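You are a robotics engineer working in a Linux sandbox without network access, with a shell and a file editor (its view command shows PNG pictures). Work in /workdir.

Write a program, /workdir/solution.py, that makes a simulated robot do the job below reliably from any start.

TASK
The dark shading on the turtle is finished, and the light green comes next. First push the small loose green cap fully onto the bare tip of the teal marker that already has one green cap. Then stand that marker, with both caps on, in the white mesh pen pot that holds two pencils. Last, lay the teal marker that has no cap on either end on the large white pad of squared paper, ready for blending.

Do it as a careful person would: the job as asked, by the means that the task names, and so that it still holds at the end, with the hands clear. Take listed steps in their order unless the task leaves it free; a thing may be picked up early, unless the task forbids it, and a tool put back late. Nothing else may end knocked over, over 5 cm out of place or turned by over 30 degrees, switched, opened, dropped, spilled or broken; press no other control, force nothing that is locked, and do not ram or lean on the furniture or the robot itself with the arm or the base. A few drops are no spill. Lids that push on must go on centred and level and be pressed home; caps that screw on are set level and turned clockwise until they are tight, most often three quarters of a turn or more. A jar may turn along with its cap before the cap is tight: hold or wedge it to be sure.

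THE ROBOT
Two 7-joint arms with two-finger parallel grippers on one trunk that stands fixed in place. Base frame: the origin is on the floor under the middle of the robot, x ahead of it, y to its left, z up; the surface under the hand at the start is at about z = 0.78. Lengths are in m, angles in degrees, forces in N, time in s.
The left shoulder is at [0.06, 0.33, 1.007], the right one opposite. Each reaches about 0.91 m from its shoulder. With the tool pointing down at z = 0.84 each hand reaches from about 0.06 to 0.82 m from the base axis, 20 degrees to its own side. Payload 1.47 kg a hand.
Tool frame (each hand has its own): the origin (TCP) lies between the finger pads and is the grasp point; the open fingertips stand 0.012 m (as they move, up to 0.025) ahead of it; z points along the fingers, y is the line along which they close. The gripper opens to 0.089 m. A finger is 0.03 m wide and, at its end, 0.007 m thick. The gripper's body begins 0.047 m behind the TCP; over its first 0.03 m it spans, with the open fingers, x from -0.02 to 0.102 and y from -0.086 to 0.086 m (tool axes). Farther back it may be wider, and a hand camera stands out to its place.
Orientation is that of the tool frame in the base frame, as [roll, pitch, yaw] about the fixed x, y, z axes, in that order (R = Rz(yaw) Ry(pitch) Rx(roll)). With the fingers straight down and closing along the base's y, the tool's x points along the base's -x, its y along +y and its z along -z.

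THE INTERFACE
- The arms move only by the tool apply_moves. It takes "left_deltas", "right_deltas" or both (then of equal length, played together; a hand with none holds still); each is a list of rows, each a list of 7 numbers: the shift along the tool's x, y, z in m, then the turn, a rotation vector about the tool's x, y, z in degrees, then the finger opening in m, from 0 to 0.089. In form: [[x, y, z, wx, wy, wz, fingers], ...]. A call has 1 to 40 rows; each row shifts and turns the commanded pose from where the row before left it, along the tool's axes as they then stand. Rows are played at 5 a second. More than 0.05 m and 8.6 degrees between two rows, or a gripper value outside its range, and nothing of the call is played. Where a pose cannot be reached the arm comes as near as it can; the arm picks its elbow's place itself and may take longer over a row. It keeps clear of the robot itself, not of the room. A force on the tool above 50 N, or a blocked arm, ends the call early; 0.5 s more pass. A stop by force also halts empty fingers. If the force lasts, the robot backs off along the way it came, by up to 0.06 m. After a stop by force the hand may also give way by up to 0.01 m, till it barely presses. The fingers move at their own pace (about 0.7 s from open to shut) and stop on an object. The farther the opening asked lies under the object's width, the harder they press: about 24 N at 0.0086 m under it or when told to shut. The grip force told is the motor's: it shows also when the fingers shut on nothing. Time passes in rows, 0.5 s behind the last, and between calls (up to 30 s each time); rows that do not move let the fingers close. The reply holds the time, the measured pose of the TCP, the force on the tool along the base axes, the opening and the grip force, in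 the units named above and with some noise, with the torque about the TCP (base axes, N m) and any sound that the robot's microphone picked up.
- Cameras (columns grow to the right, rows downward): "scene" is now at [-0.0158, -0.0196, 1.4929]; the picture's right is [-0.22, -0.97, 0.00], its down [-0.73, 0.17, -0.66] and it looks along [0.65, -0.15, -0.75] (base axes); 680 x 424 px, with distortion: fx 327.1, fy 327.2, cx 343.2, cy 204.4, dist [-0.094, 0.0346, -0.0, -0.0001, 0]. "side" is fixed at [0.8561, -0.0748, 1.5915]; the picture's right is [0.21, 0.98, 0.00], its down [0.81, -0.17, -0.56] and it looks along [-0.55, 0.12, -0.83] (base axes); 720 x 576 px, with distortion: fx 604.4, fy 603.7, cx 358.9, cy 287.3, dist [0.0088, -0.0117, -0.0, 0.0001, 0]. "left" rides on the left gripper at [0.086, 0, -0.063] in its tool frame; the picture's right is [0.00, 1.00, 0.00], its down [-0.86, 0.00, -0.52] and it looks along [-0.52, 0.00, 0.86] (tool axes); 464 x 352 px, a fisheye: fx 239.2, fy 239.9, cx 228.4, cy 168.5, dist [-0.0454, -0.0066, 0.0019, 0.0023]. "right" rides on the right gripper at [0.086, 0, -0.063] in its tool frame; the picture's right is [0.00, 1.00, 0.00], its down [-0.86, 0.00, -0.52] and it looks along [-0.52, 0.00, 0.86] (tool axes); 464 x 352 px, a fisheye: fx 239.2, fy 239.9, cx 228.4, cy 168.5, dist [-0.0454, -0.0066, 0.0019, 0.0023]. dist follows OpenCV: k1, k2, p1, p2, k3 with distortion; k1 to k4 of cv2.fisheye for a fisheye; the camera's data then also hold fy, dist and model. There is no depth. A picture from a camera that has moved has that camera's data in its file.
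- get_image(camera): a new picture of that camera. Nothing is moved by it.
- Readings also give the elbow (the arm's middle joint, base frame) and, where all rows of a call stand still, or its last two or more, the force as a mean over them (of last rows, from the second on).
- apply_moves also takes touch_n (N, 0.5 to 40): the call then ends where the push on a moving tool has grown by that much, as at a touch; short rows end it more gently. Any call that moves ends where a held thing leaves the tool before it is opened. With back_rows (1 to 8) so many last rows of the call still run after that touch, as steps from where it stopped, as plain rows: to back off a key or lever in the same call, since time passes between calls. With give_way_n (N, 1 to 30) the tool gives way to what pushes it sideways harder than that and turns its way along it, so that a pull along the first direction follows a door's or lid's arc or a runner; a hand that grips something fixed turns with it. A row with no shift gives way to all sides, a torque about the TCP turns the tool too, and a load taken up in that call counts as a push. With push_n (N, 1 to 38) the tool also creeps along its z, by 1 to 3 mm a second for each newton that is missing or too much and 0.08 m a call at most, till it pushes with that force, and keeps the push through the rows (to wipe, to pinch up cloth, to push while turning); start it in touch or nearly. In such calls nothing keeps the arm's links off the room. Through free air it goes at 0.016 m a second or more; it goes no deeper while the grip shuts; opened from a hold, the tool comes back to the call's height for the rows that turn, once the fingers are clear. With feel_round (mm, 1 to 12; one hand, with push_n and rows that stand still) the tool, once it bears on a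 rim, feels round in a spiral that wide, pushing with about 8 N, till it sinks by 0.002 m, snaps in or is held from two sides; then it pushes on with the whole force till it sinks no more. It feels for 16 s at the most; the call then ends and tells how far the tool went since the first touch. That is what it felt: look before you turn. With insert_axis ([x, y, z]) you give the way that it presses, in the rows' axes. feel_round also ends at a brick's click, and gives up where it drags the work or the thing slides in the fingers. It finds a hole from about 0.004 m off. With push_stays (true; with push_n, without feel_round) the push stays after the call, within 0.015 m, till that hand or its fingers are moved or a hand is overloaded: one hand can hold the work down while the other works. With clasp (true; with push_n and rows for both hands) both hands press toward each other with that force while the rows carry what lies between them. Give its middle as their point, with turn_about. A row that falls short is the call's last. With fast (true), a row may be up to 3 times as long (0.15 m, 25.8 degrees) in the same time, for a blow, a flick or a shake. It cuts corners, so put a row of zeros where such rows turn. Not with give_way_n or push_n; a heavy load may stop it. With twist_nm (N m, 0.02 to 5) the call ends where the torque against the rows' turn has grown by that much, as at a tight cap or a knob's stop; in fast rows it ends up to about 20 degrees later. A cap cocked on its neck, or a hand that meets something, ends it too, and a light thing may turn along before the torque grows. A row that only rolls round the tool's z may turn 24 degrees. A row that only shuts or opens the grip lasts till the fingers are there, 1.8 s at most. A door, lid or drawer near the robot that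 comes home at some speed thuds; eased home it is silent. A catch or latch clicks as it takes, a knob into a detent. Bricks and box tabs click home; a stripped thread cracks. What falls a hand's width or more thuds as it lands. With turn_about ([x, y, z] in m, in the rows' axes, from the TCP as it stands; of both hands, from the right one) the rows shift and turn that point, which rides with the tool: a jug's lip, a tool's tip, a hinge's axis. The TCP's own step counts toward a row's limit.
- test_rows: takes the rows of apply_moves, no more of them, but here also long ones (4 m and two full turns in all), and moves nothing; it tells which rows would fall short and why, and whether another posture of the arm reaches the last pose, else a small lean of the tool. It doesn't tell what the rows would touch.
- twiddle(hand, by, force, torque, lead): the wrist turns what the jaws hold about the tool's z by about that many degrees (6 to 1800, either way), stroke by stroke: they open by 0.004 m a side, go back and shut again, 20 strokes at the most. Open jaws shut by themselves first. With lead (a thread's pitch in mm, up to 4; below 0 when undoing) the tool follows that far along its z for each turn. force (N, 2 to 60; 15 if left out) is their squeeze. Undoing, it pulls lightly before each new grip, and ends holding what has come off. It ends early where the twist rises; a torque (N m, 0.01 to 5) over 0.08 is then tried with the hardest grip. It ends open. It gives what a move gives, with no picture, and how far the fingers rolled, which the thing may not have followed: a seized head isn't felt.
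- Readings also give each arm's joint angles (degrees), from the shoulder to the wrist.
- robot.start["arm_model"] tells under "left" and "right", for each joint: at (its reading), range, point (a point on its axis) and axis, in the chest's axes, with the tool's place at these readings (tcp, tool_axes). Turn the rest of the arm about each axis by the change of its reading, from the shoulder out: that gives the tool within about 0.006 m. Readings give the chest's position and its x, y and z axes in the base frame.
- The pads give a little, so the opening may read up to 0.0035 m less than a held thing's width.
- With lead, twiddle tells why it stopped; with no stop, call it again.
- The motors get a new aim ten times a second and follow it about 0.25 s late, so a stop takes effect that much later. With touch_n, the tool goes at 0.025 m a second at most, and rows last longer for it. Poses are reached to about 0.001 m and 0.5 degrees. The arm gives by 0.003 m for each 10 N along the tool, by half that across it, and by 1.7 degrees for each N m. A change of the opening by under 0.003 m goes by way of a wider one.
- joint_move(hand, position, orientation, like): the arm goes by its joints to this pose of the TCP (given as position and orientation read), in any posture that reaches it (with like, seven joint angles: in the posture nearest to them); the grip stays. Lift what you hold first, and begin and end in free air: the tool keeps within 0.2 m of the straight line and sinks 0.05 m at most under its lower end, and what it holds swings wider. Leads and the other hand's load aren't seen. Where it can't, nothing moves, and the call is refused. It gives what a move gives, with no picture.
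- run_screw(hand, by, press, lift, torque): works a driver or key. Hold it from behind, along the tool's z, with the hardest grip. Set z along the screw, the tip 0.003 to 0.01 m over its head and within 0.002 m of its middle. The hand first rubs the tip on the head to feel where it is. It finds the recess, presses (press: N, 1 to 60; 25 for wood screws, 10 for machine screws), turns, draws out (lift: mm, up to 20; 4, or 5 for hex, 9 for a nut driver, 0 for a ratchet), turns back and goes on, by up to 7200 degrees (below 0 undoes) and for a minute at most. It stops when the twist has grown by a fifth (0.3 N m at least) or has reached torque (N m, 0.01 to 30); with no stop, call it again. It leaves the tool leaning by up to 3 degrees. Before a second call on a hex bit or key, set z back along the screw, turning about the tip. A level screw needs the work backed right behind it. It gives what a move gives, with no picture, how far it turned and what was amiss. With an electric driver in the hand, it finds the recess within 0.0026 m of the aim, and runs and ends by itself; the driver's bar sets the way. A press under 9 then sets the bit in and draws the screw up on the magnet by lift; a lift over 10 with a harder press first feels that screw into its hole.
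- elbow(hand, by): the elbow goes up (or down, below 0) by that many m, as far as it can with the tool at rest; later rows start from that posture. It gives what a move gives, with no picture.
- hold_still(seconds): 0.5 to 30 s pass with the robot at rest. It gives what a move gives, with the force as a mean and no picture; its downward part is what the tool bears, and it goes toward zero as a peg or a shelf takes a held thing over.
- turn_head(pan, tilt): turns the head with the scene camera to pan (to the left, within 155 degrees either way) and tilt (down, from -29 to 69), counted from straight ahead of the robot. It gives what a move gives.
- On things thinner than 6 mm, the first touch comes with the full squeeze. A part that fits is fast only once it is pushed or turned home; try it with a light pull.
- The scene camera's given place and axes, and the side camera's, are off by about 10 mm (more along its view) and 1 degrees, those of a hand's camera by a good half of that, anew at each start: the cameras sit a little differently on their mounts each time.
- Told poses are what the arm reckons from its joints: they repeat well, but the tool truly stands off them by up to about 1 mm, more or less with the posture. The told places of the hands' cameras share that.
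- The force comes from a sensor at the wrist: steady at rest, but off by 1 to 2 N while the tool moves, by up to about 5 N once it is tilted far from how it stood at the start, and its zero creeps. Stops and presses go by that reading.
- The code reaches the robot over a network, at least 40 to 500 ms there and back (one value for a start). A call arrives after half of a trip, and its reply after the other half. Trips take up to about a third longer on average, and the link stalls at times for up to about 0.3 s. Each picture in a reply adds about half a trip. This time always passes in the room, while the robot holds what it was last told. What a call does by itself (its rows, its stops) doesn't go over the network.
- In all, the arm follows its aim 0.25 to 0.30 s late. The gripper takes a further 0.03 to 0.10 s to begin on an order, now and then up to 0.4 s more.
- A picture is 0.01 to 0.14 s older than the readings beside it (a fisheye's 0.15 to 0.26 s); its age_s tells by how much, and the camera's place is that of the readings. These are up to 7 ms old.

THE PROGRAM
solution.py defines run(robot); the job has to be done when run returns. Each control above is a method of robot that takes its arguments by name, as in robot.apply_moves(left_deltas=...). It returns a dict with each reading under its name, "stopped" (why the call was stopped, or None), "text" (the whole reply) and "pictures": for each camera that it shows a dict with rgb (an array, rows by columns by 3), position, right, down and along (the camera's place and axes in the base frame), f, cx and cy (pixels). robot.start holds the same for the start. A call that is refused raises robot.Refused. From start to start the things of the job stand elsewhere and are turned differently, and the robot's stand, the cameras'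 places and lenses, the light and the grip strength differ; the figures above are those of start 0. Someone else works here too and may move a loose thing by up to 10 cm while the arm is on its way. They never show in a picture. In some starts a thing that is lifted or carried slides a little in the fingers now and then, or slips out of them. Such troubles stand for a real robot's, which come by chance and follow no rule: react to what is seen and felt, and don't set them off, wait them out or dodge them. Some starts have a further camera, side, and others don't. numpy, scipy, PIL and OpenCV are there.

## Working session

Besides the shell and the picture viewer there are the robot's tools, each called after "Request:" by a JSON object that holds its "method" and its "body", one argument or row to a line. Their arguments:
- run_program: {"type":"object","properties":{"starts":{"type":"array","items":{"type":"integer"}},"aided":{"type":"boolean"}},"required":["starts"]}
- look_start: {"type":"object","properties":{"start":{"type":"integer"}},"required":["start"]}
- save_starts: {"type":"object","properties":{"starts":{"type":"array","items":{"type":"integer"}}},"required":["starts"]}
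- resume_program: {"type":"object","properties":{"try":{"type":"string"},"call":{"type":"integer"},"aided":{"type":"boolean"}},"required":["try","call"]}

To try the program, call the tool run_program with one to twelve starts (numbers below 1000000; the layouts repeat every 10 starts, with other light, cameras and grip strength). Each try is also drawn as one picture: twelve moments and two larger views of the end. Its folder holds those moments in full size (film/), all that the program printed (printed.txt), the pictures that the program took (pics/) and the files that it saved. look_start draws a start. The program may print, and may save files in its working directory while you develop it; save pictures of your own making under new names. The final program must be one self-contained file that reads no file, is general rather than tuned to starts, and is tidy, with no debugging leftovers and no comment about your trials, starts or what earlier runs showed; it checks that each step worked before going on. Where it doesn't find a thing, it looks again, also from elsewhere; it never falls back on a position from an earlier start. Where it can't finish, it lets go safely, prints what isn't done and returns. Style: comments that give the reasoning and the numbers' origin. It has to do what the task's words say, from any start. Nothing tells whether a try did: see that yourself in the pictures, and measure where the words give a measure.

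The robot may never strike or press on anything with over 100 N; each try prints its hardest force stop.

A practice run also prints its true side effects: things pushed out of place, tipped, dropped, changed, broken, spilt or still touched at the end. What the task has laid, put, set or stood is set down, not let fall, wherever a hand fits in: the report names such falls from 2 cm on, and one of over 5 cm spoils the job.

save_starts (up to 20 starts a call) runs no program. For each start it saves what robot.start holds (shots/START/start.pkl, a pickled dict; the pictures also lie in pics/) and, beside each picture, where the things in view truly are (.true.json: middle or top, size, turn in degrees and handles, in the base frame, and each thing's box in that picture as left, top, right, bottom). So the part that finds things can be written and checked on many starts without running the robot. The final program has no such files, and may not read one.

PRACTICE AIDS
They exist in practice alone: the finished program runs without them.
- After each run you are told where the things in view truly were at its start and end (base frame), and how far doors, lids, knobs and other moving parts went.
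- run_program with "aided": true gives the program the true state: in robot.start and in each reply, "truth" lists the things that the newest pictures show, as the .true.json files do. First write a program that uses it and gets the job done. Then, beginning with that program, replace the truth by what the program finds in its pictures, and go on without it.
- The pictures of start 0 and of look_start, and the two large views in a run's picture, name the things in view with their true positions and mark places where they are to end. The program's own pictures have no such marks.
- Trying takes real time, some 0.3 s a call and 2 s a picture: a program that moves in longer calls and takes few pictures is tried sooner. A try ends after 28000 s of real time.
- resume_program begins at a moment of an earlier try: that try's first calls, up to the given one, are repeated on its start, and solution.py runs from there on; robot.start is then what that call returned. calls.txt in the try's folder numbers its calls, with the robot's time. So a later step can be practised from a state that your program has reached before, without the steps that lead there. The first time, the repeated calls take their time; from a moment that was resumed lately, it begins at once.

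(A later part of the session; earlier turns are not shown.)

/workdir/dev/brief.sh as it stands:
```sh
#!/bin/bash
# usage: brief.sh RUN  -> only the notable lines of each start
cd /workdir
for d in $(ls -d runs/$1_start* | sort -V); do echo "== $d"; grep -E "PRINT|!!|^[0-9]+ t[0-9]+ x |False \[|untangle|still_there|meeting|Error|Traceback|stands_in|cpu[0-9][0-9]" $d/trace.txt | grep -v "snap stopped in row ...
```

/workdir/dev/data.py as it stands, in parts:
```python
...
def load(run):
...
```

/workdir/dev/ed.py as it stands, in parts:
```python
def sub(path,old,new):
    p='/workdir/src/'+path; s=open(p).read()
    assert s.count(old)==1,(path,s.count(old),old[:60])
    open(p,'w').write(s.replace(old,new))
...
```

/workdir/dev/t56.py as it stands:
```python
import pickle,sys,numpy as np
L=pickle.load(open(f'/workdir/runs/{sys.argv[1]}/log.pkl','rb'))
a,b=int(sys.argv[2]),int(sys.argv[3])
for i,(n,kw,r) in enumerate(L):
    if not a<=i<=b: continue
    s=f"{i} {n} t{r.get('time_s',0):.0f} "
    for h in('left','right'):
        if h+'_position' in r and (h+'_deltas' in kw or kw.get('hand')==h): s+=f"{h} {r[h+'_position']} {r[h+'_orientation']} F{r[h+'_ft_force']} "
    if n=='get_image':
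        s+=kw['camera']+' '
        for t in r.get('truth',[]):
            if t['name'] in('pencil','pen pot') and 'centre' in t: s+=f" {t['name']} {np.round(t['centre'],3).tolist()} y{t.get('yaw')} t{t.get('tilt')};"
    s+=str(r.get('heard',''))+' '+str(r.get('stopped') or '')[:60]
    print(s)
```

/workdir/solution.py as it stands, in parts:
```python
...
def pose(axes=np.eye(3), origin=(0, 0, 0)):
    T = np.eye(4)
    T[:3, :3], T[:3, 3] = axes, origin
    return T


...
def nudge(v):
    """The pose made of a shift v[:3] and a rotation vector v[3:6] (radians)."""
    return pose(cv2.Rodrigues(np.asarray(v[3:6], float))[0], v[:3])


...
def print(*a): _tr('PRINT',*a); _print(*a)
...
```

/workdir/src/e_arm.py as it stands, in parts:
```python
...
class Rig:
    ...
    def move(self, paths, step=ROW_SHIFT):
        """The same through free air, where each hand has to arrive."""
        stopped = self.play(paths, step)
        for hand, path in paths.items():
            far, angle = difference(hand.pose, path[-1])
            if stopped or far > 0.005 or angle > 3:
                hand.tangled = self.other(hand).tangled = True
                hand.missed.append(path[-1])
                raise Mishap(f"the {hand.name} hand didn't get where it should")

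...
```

```bash
cd /workdir; dev/brief.sh 028 200; awk '$1>=92' runs/028_start76/trace.txt | cut -c1-250; python dev/t56.py 028_start76 95 135 | grep -v get_image | cut -c1-200
```

```text
== runs/028_start72
33 t68 PRINT left holds M at 0
40 t83 PRINT right holds C at 90
40 t83 meeting left ('[567.0,-80.0,890.0]', [0.0, -0.97, 0.26]) cpu0.7
41 t86 !!  stopped in row 9 (right hand): the held thing left the tool; the commanded pose is now the 
41 t86 PRINT While capping the marker: the loose cap slipped out of the fingers.
54 t112 PRINT right holds C at 20
54 t112 meeting left ('[507.0,180.0,890.0]', [0.0, -0.97, 0.26]) cpu0.7
87 t187 PRINT right holds M at 45
90 t196 sight pot False [] TRUE [379.0,-388.0,780.0]   
101 t227 stands_in True err[1.1,-8.7,-0.2] 172deg
110 t250 PRINT right holds B at 0
== runs/028_start73
36 t89 PRINT left holds M at 0
43 t104 PRINT right holds C at 90
43 t104 meeting left ('[491.0,180.0,930.0]', [0.35, -0.61, 0.71]) cpu0.7
44 t106 PRINT FAULT drop C [471.0,20.0,824.0]
46 t111 PRINT While capping the marker: the loose cap slipped out of the fingers.
58 t140 PRINT right holds C at 90
58 t140 meeting left ('[491.0,100.0,930.0]', [0.0, -0.71, 0.71]) cpu0.7
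96 t238 stands_in True err[1.2,-1.4,0.7] 2deg
105 t264 PRINT right holds B at 0
== runs/028_start75
22 t48 sight C False [(0.72,-0.0),(0.71,0.0)] TRUE [420.0,-30.0,780.0]   
29 t67 sight C False [(0.6,0.0),(0.6,0.0)]    
31 t73 sight C False [(0.73,-0.0),(0.73,0.0)]    
34 t88 sight C False [(0.7,0.0),(0.7,0.0)]    
46 t117 PRINT left holds M at 0
53 t135 PRINT right holds C at 80
53 t135 meeting left ('[485.0,-80.0,890.0]', [0.48, -0.84, 0.26]) cpu0.6
54 t138 PRINT While capping the marker: the loose cap slipped out of the fingers.
62 t158 sight pot False [] TRUE [352.0,-260.0,780.0]   
67 t170 PRINT right holds C at 20
67 t170 meeting left ('[425.0,180.0,890.0]', [-0.5, -0.87, 0.0]) cpu0.6
96 t236 sight pot False [] TRUE [352.0,-260.0,780.0]   
101 t248 PRINT right holds M at 45
104 t254 sight pot False [] TRUE [352.0,-260.0,780.0]   
115 t285 stands_in True err[-9.6,0.6,0.4] 12deg
124 t314 PRINT right holds B at 0
== runs/028_start76
36 t81 PRINT left holds M at 0
43 t94 PRINT right holds C at 90
43 t94 meeting left ('[543.0,-80.0,890.0]', [0.48, -0.84, 0.26]) cpu0.7
44 t99 PRINT FAULT drop C [553.0,-116.0,891.0]
46 t102 PRINT While capping the marker: the loose cap slipped out of the fingers.
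60 t137 PRINT right holds C at 20
60 t137 meeting left ('[483.0,180.0,890.0]', [0.0, -0.97, 0.26]) cpu0.7
98 t232 PRINT left holds M at 45
102 t242 sight pot False [] TRUE [438.0,-350.0,780.0]   
103 t250 x withdraw the left hand didn't get where it should
103 t250 PRINT While standing it in the pot: the left hand didn't get where it should.
105 t253 untangle right
106 t254 untangle left
114 t276 sight pot False [] TRUE [438.0,-350.0,780.0]   
133 t339 stands_in True err[1.8,-1.3,2.1] 178deg
142 t364 PRINT right holds B at 0
== runs/028_start78
23 t52 sight C False [(0.72,0.0),(0.72,0.0)] TRUE [520.0,-80.0,780.0]   
30 t70 sight C False [(0.62,-0.0),(0.61,0.0)]    
33 t77 sight C False [(0.73,0.0),(0.73,0.0)]    
44 t100 PRINT left holds M at 0
51 t116 PRINT right holds C at 70
51 t116 meeting left ('[536.0,180.0,890.0]', [0.48, -0.84, 0.26]) cpu0.7
52 t118 PRINT FAULT drop C [521.0,-55.0,825.0]
54 t126 PRINT While capping the marker: the loose cap slipped out of the fingers.
57 t132 sight C False [] TRUE [500.0,-41.0,780.0]   
70 t160 PRINT right holds C at 90
70 t160 meeting left ('[536.0,180.0,930.0]', [0.0, -0.71, 0.71]) cpu0.7
100 t223 stands_in True err[-1.3,-0.5,0.1] 2deg
109 t245 PRINT right holds B at 0
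== runs/028_start86
34 t73 PRINT left holds M at 0
41 t86 PRINT right holds C at 90
41 t86 meeting left ('[544.0,-80.0,890.0]', [0.0, -0.97, 0.26]) cpu0.7
42 t90 PRINT FAULT drop C [488.0,-80.0,855.0]
44 t96 PRINT While capping the marker: the loose cap slipped out of the fingers.
57 t129 PRINT right holds C at 5
57 t129 meeting left ('[484.0,20.0,890.0]', [0.0, -0.97, 0.26]) cpu0.7
92 t203 PRINT right holds M at 45
95 t210 sight pot False [] TRUE [438.0,-350.0,780.0]   
106 t240 stands_in True err[1.9,-1.2,1.2] 2deg
115 t264 PRINT right holds B at 0
93 t221 sight M True [(0.91,0.45),(0.88,0.45)] [434.0,-22.0,786.0] err[-7.8,11.9,-0.5] 122deg  
95 t228 feel left 3 False left 0.7  [0.2, 0.5, 0.1]
97 t230 fingers left 0 0.0132
98 t232 PRINT left holds M at 45
101 t242 hold  M slid[1.7,-0.4,-0.7] -0.4d err[-1.1,-0.1,-0.3] 180deg
102 t242 sight pot False [] TRUE [438.0,-350.0,780.0]   
103 t250 x withdraw the left hand didn't get where it should
103 t250 PRINT While standing it in the pot: the left hand didn't get where it should.
105 t253 withdraw right
105 t253 untangle right
106 t254 untangle left
108 t257 sight pot True [(0.72,0.0)] [439.0,-350.0,829.0] err[1.0,0.3,-0.1] 0deg unclear 
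110 t263 sight pot True [(0.71,0.36)] [438.0,-350.0,829.0] err[0.3,0.0,-0.1] 0deg  
111 t269 withdraw right
113 t276 hold  M slid[-0.1,-0.1,0.1] -0.0d err[-0.7,-0.3,-0.1] 179deg
114 t276 sight pot False [] TRUE [438.0,-350.0,780.0]   
115 t284 withdraw left
117 t287 sight pot True [(0.72,0.0)] [439.0,-350.0,829.0] err[1.0,-0.2,-0.1] 0deg unclear 
120 t293 sight pot True [(0.68,0.35)] [438.0,-350.0,829.0] err[0.3,-0.2,-0.1] 0deg  
121 t297 withdraw right
123 t304 hold  M slid[-0.1,-0.1,-0.4] 0.1d err[-0.8,0.3,-0.1] 180deg
126 t319 feel left 2.5 True left 11.8  [0.4, 0.7, 0.7]
127 t320 fingers left 0.025 0.0253
129 t330 withdraw left
131 t333 sight pot True [(0.64,0.0)] [439.0,-350.0,829.0] err[1.0,0.0,-0.1] 0deg unclear 
133 t339 sight pot True [(0.66,0.32)] [438.0,-350.0,829.0] err[0.3,0.3,-0.1] 0deg  
133 t339 stands_in True err[1.8,-1.3,2.1] 178deg
135 t344 sight pad True [(0.79,0.0),(0.45,0.0)] [645.0,-48.0,784.0] err[-2.3,1.5,-0.1] 0deg  
137 t352 sight B True [(0.64,0.35),(0.66,0.33)] [409.0,153.0,786.0] err[-0.9,1.4,-0.0] 0deg  
139 t360 feel right 3 False left 0.8  [0.1, -0.2, 0.4]
141 t362 fingers right 0 0.0136
142 t364 PRINT right holds B at 0
144 t368 hold  B slid[-0.6,-0.2,-2.1] -0.1d err[0.6,1.4,2.3] 0deg
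145 t368 sight pad True [(0.82,0.39),(0.46,0.22)] [645.0,-48.0,784.0] err[-1.8,1.5,-0.1] 0deg  
148 t382 feel right 2.5 True left 13.9  [-0.3, 0.3, 0.9]
149 t384 fingers right 0.025 0.0253
152 t389 sight pad True [(0.75,0.0),(0.43,0.0)] [644.0,-48.0,784.0] err[-2.8,1.8,-0.1] 0deg  
152 t389 sight B True [(0.83,0.0),(0.82,0.0)] [656.0,-90.0,786.0] err[-2.8,-0.9,-3.5] 180deg  
152 t389 lies_on True [[73.0,-0.0,3.0],[-46.0,-82.0,3.0]]
152 t389 withdraw left
153 t395 withdraw right
153 t395 PRINT The job is done.
95 apply_moves t228 left [0.3582, -0.022, 0.8096] [-179.9, -45.1, 0.4] F[0.2, 0.5, 0.1]  
97 apply_moves t230 left [0.3582, -0.022, 0.8096] [-179.9, -45.1, 0.4] F[0.2, 0.5, 0.0]  
98 apply_moves t232 left [0.3302, -0.0215, 0.8419] [-179.9, -45.0, 0.4] F[0.4, 0.6, -0.1]  
99 apply_moves t241 left [0.3946, -0.349, 1.0494] [-179.4, 45.1, 156.5] F[0.3, 0.6, -0.1]  
100 apply_moves t242 left [0.3942, -0.3491, 1.0491] [-179.4, 45.0, 156.6] F[0.4, 0.5, -0.2]  
103 apply_moves t250 left [0.4968, 0.4193, 1.1146] [-179.9, 0.3, -120.1] F[0.3, 0.3, -0.1]  
104 elbow t251 right [0.3006, -0.5798, 1.0499] [179.8, 0.1, 110.0] F[0.3, -0.2, 0.4]  
105 joint_move t253 right [0.2997, -0.5801, 1.0496] [-180.0, 0.2, 109.9] F[-0.2, -0.3, 0.3]  
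106 elbow t254 left [0.4967, 0.419, 1.1144] [-179.9, 0.3, -120.1] F[0.2, 0.2, 0.0]  
107 apply_moves t257 right [0.4371, -0.3479, 0.9915] [-179.8, -0.1, 120.0] F[-0.6, -0.4, 0.0]  
109 apply_moves t263 right [0.4415, -0.3511, 0.9889] [-179.7, -0.1, -30.0] F[-0.4, -0.1, 0.2]  
111 apply_moves t269 right [0.2999, -0.5795, 1.0503] [180.0, -0.1, 110.1] F[-0.2, -0.2, 0.3]  
112 apply_moves t276 left [0.3936, -0.3485, 1.0486] [179.9, 44.1, 155.8] F[0.2, 0.8, 0.0]  
115 apply_moves t284 left [0.413, 0.4194, 1.1084] [180.0, -0.3, -59.8] F[0.1, 0.2, -0.2]  
116 apply_moves t287 right [0.4372, -0.3479, 0.9903] [-179.8, 0.0, 120.0] F[-0.3, 0.1, 0.0]  
118 apply_moves t292 right [0.3743, -0.3471, 0.9929] [-179.1, 15.0, -179.9] F[0.0, -0.1, 0.2]  
119 elbow t293 right [0.3743, -0.347, 0.9926] [-179.1, 14.9, -179.9] F[-0.4, -0.3, 0.5]  
121 apply_moves t297 right [0.3002, -0.58, 1.0495] [179.7, 0.1, 110.0] F[-0.1, 0.2, 0.3]  
122 apply_moves t304 left [0.4377, -0.3332, 1.0482] [-179.8, 44.3, 155.8] F[0.3, 0.7, 0.0]  
124 apply_moves t306 left [0.4395, -0.3336, 1.0498] [179.8, 44.8, 156.1] F[0.2, 0.6, -0.2]  
125 apply_moves t314 left [0.4391, -0.3334, 0.9701] [179.8, 44.8, 156.0] F[0.1, 0.6, -0.1]  
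126 apply_moves t319 left [0.4391, -0.3327, 0.9397] [179.8, 44.8, 156.1] F[0.4, 0.7, 0.7]  stopped in row 18 (left hand): the force on the tool changed
127 apply_moves t320 left [0.4391, -0.3327, 0.9397] [179.9, 44.8, 156.1] F[0.3, 0.6, 0.1]  
128 apply_moves t323 left [0.3937, -0.3129, 0.9887] [179.8, 44.8, 156.1] F[0.4, 0.5, 0.1]  
129 apply_moves t330 left [0.3009, 0.5801, 1.0541] [179.8, 0.1, -110.2] F[0.2, 0.2, 0.1]  
130 apply_moves t333 right [0.4369, -0.3479, 0.9901] [-179.9, 0.0, 119.9] F[-0.4, 0.2, 0.2]  
132 apply_moves t339 right [0.4417, -0.3513, 0.99] [-179.8, 0.0, -29.7] F[-0.2, 0.1, 0.2]  
134 apply_moves t344 right [0.5976, -0.0556, 0.9916] [179.0, -14.9, 29.8] F[-0.3, -0.2, 0.2]  
```

```bash
cd /workdir; python - <<'E'
import pickle,numpy as np,sys
sys.path.insert(0,'.')
import solution as S
L=pickle.load(open('runs/028_start76/log.pkl','rb'))
r=L[100][2]
T=S.pose(S.Rotation.from_euler('xyz',r['left_orientation'],degrees=True).as_matrix(),r['left_position'])
print(r['left_joint angles'])
for row in L[103][1]['left_deltas']:
    T=T@S.nudge([*row[:3],*np.radians(row[3:6])]); print(np.round(T[:3,3],4),end=' ')
print(); print(L[103][2]['text'][:900])
E
```

```text
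[53.0, 39.4, 30.2, 66.7, -62.9, 58.7, -105.6]
[ 0.3942 -0.3491  1.0801] [ 0.3942 -0.3491  1.1111] [ 0.398  -0.3195  1.1111] [ 0.4018 -0.2899  1.1111] [ 0.4056 -0.2604  1.1111] [ 0.4094 -0.2308  1.1111] [ 0.4133 -0.2012  1.1111] [ 0.4171 -0.1716  1.1111] [ 0.4209 -0.142   1.1111] [ 0.4247 -0.1125  1.1111] [ 0.4285 -0.0829  1.1111] [ 0.4323 -0.0533  1.1111] [ 0.4361 -0.0237  1.1111] [0.4399 0.0059 1.1111] [0.4437 0.0354 1.1111] [0.4475 0.065  1.1111] [0.4514 0.0946 1.1111] [0.4552 0.1242 1.1111] [0.459  0.1538 1.1111] [0.4628 0.1834 1.1111] [0.4666 0.2129 1.1111] [0.4704 0.2425 1.1111] [0.4742 0.2721 1.1111] [0.478  0.3017 1.1111] [0.4818 0.3313 1.1111] [0.4856 0.3608 1.1111] [0.4895 0.3904 1.1111] [0.4933 0.42   1.1111] [0.4933 0.42   1.1099] [0.4933 0.42   1.1099] [0.4933 0.42   1.1099] 
time_s: 249.6
left_position: [0.4968, 0.4193, 1.1146]
left_orientation: [-179.9, 0.3, -120.1]
left_ft_force: [0.3, 0.3, -0.1]
left_mean force: [0.22, 0.37, 0.01]
left_torque: [-0.04, 0.05, 0.01]
left_gripper_width: 0.0132
left_grasp_force: 27.9
left_joint angles: [5.1, -6.1, -15.4, 99.2, -1.8, 86.4, -130.1]
left_elbow: [0.0809, 0.3417, 1.3041]
right_position: [0.3003, -0.5799, 1.05]
right_orientation: [179.8, 0.1, 110.0]
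right_ft_force: [0.0, -0.2, 0.0]
right_mean force: [0.01, -0.21, 0.02]
right_torque: [0.04, -0.01, 0.01]
right_gripper_width: 0.0601
right_grasp_force: 0.1
right_joint angles: [17.1, -42.2, -45.3, 126.4, -28.5, 86.4, -127.8]
right_elbow: [-0.0911, -0.4152, 1.2492]
left joints allow a turn about the tool's z of: [40.0, -300.0]
chest position: [0.0002, -0.0001, 1.0068]
chest axes: [[1.0, 0.0, 0.0], [0.0, 1.0, 0.0], [0.0, 0.0, 1.0]]
head pan, tilt: [-0.1, 50.0]
```

```bash
cd /workdir/dev; python - <<'E'
from ed import *
sub('e_arm.py','''        """The same through free air, where each hand has to arrive."""''','''        """The same through free air, where each hand has to arrive: within 5 mm, or about twice that after a long path."""''')
sub('e_arm.py','''if stopped or far > 0.005 or angle > 3:''','''if stopped or far > 0.005 + 0.0002 * len(path) or angle > 3:''')
E
cd ..; dev/build.sh; cp solution.py dev/sol_029.py; cp -r src dev/src_029; grep -nE "truth|pickle|open\(|_tr\(|FAULT|TODO|debug" solution.py; python -m pyflakes solution.py 2>&1 | head; sed -n '/^def match_grain/,$p' src/b_cam.py; cat src/d_see.py
```

```text
1737 solution.py
python3.13: No module named pyflakes
def match_grain(a, b, table, reach):
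    """Rays of two views that meet the same bit of wood grain, found by correlating patches of
    both pictures laid flat on the table; reach is the largest shift looked for, in chart cells."""
    middle = (a.pose[:2, 3] + b.pose[:2, 3]) / 2
    chart = Chart(middle - 0.3, middle + 0.3, table, 0.0012)
    flat, both = [], True
    for view in (a, b):
        pixels = view.project(chart.points)
        grey = np.log(pick(view.rgb, pixels).mean(-1) + 20)
        flat.append(cv2.GaussianBlur(grey, (0, 0), 0.9) - cv2.GaussianBlur(grey, (0, 0), 5))
        # The camera's own fingers begin just under the picture's middle.
        both = both & np.all((pixels > 2) & (pixels < [view.rgb.shape[1] - 3, view.centre[1] + 0.12 * view.focal[1]]), -1)
    half = 16
    rim = half + reach
    both = ndimage.minimum_filter(both, 2 * half + 5)
    here, there = [], []
    for i, j in itertools.product(range(rim, len(both) - rim, 14), repeat=2):
        if not both[i, j]:
            continue
        score = cv2.matchTemplate(flat[1][i - rim:i + rim + 1, j - rim:j + rim + 1],
                                  flat[0][i - half:i + half + 1, j - half:j + half + 1], cv2.TM_CCOEFF_NORMED)
        u, v = np.unravel_index(score.argmax(), score.shape)
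        if score[u, v] < 0.65 or min(u, v) == 0 or max(u, v) == 2 * reach:
            continue
        s = score[u - 1:u + 2, v - 1:v + 2]
        twist = (s[2, 2] - s[2, 0] - s[0, 2] + s[0, 0]) / 4
        bend = np.array([[s[2, 1] - 2 * s[1, 1] + s[0, 1], twist], [twist, s[1, 2] - 2 * s[1, 1] + s[1, 0]]])
        if np.linalg.eigvalsh(bend).max() > -0.03:  # a patch with one straight edge slides along it
            continue
        here.append([i, j])
        there.append([i + u - reach, j + v - reach] - np.linalg.solve(bend, [s[2, 1] - s[0, 1], s[1, 2] - s[1, 0]]) / 2)
    return [unit(apply(inverse(view.pose), chart.place(np.reshape(cells, (-1, 2))))) for view, cells in ((a, here), (b, there))]


def calibrate(groups, table):
    """Finds how each hand camera truly sits, and the table's height, from groups of views of the
    table (one group a camera): only the right values make the grain of all views coincide.
    Gives the mounts, the height and for each camera the number of patches that agree."""
    views = [(k, view) for k, group in enumerate(groups) for view in group]
    # The unknowns and their told errors: each mount (6 mm, 0.6 degrees), each view's arm pose
    # (under 1 mm) and last the table's height.
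    spread = np.array([0.006, 0.006, 0.006, 0.01, 0.01, 0.01] * len(groups)
                      + [0.0004, 0.0004, 0.0004, 0.001, 0.001, 0.001] * len(views) + [0.003])
    x = np.zeros(len(spread))

    def poses(x):
        parts = [nudge(v) for v in x[:-1].reshape(-1, 6)]
        return [view.told @ parts[k] @ parts[len(groups) + i] for i, (k, view) in enumerate(views)]

    def misses(x):
        """Where the two rays of each match meet the table apart, in pixels (of about 1/240 rad)."""
        found, Ts = [], poses(x)
        for pair, rays in matches:
            ends, heights = [], [Ts[i][2, 3] - table - x[-1] for i in pair]
            for i, ray, height in zip(pair, rays, heights):
                d = ray @ Ts[i][:3, :3].T
                ends.append(Ts[i][:2, 3] - d[:, :2] * height / d[:, 2:])
            found.append((ends[0] - ends[1]) / np.mean(heights) * 240)
        return found

    pairs = [(i, j) for i, j in itertools.combinations(range(len(views)), 2) if views[i][0] == views[j][0]]
    for reach, noises in ((28, (10, 3, 1)), (6, (1, 0.5)), (3, (0.5,))):
        matches = [((i, j), match_grain(views[i][1], views[j][1], table + x[-1], reach)) for i, j in pairs]
        for noise in noises:
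            x = robust_fit(lambda v: np.concatenate(misses(v)).ravel() / noise, x, spread, 1, 3)
        for (_, view), T in zip(views, poses(x)):
            view.pose = T
    agreed = np.zeros(len(groups), int)
    for ((i, _), _), miss in zip(matches, misses(x)):
        agreed[views[i][0]] += np.sum(np.linalg.norm(miss, axis=1) < 0.8)
    return [nudge(v) for v in x[:6 * len(groups)].reshape(-1, 6)], table + x[-1], agreed


# ---------------------------------------------------------------- finding things in pictures

def locate(thing, view, table, near=None, reach=0.15):
    """The few likeliest poses of a thing on the table, if need be only within reach of a point, as
    (score, support, pose), the best first. Support is what the pictures before this one add to it."""
    def support(poses):
        return sum(0.5 * thing.score(poses, earlier) / len(thing.views) for earlier in thing.views)

    def both(poses):
        return thing.score(poses, view) + support(poses)

    poses = thing.guesses(view, table)
    if thing.pose is not None:
        poses = np.concatenate([poses, [thing.pose]])
    if near is not None:
        poses = poses[np.linalg.norm((apply(poses, [thing.middle])[:, 0] - near)[:, :2], axis=1) < reach]
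    middles = apply(poses, [thing.middle])[:, 0]
    scores = np.concatenate([[]] + [thing.score(poses[i:i + 2000], view) for i in range(0, len(poses), 2000)])
    found = []
    while len(found) < 6 and scores.max(initial=0) > 0.15:
        i = scores.argmax()
        alike = (np.linalg.norm(middles - middles[i], axis=1) < 0.03) & (poses[:, :3, 2] @ poses[i, :3, 2] > 0.5)
        starts = poses[np.argsort(-scores * alike)[:min(100, alike.sum())]]
        total, T = climb(both, starts[both(starts).argmax()], thing.middle, EZ, 0.004, thing.play)
        own = thing.score(T[None], view)[0]
        found.append((own, total - own, T))
        scores[alike] = 0
    return sorted(found, key=lambda option: -option[0] - option[1])


def edges_near(pen, T, view, reach):
    """Where the picture has the edges of a pen that is about at pose T, to a quarter of a pixel: the
    points of its outline that have one within reach pixels, the edges' pixels and the way outward."""
    points, outward, colour, _ = pen.outline(T[None], view)
    rim = apply(T, points[0])
    pixels = view.project(rim)
    normal = unit(view.project(apply(T, points[0] + outward[0] * 0.001)) - pixels)
    offsets = np.arange(-reach, reach + 0.1, 0.25)

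    def across(image, by):
        return pick(image, pixels[:, None] + normal[:, None] * (offsets + by)[:, None])

    # The colour classes tell which edge is the pen's; the steepest change of the plain picture tells where it is.
    inside, outside = (across(view.colours, by)[np.arange(len(colour)), :, colour] for by in (-1.5, 2.5))
    merit = np.linalg.norm(across(view.rgb, 0.7) - across(view.rgb, -0.7), axis=-1) * np.minimum(2 * inside, 1) * (1 - outside)
    best = merit.argmax(1)
    good = (merit.max(1) > 8) & (best > 0) & (best < len(offsets) - 1) & view.shows(rim + unit(view.pose[:3, 3] - rim) * 0.003)
    good &= pen.profile(points[0, :, 2])[0] > 0.0012  # the very tips blur away and would seem too short
    return points[0, good], (pixels + normal * offsets[best, None])[good], normal[good]


def fit_outlines(pens, views, reach=6):
    """Poses that lay the outlines of pens exactly on the edges in the views, which are up to reach pixels
    away. Each comes as (pen, some axes, how far it is likely to be shifted along and turned about these)."""
    # After calibration each view may still be off by 0.4 mm and 0.1 degrees, and blur moves its edges by up to half a pixel.
    spread = np.concatenate([play for *_, play in pens] + [[0.0004] * 3 + [0.002] * 3 + [0.4]] * len(views))
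    x = np.zeros(len(spread))

    def poses(x):
        return [axes @ nudge(x[6 * i:]) @ inverse(axes) @ pen.pose for i, (pen, axes, _) in enumerate(pens)]

    def misses(x):
        Ts, slack, found = poses(x), x[6 * len(pens):].reshape(-1, 7), []
        for (i, k), (points, pixels, normal) in zip(pairs, edges):
            T = views[k].pose @ nudge(slack[k]) @ inverse(views[k].pose) @ Ts[i]
            found.append(np.sum((views[k].project(apply(T, points)) - pixels) * normal, 1) + slack[k, 6])
        return np.concatenate(found)

    pairs = list(itertools.product(range(len(pens)), range(len(views))))
    for pixels in np.geomspace(reach, 2, 7):
        edges = [edges_near(pens[i][0], poses(x)[i], views[k], pixels) for i, k in pairs]
        x = robust_fit(lambda v: misses(v) / (0.3 * pixels), x, spread, 1, 3)
    return poses(x)
```

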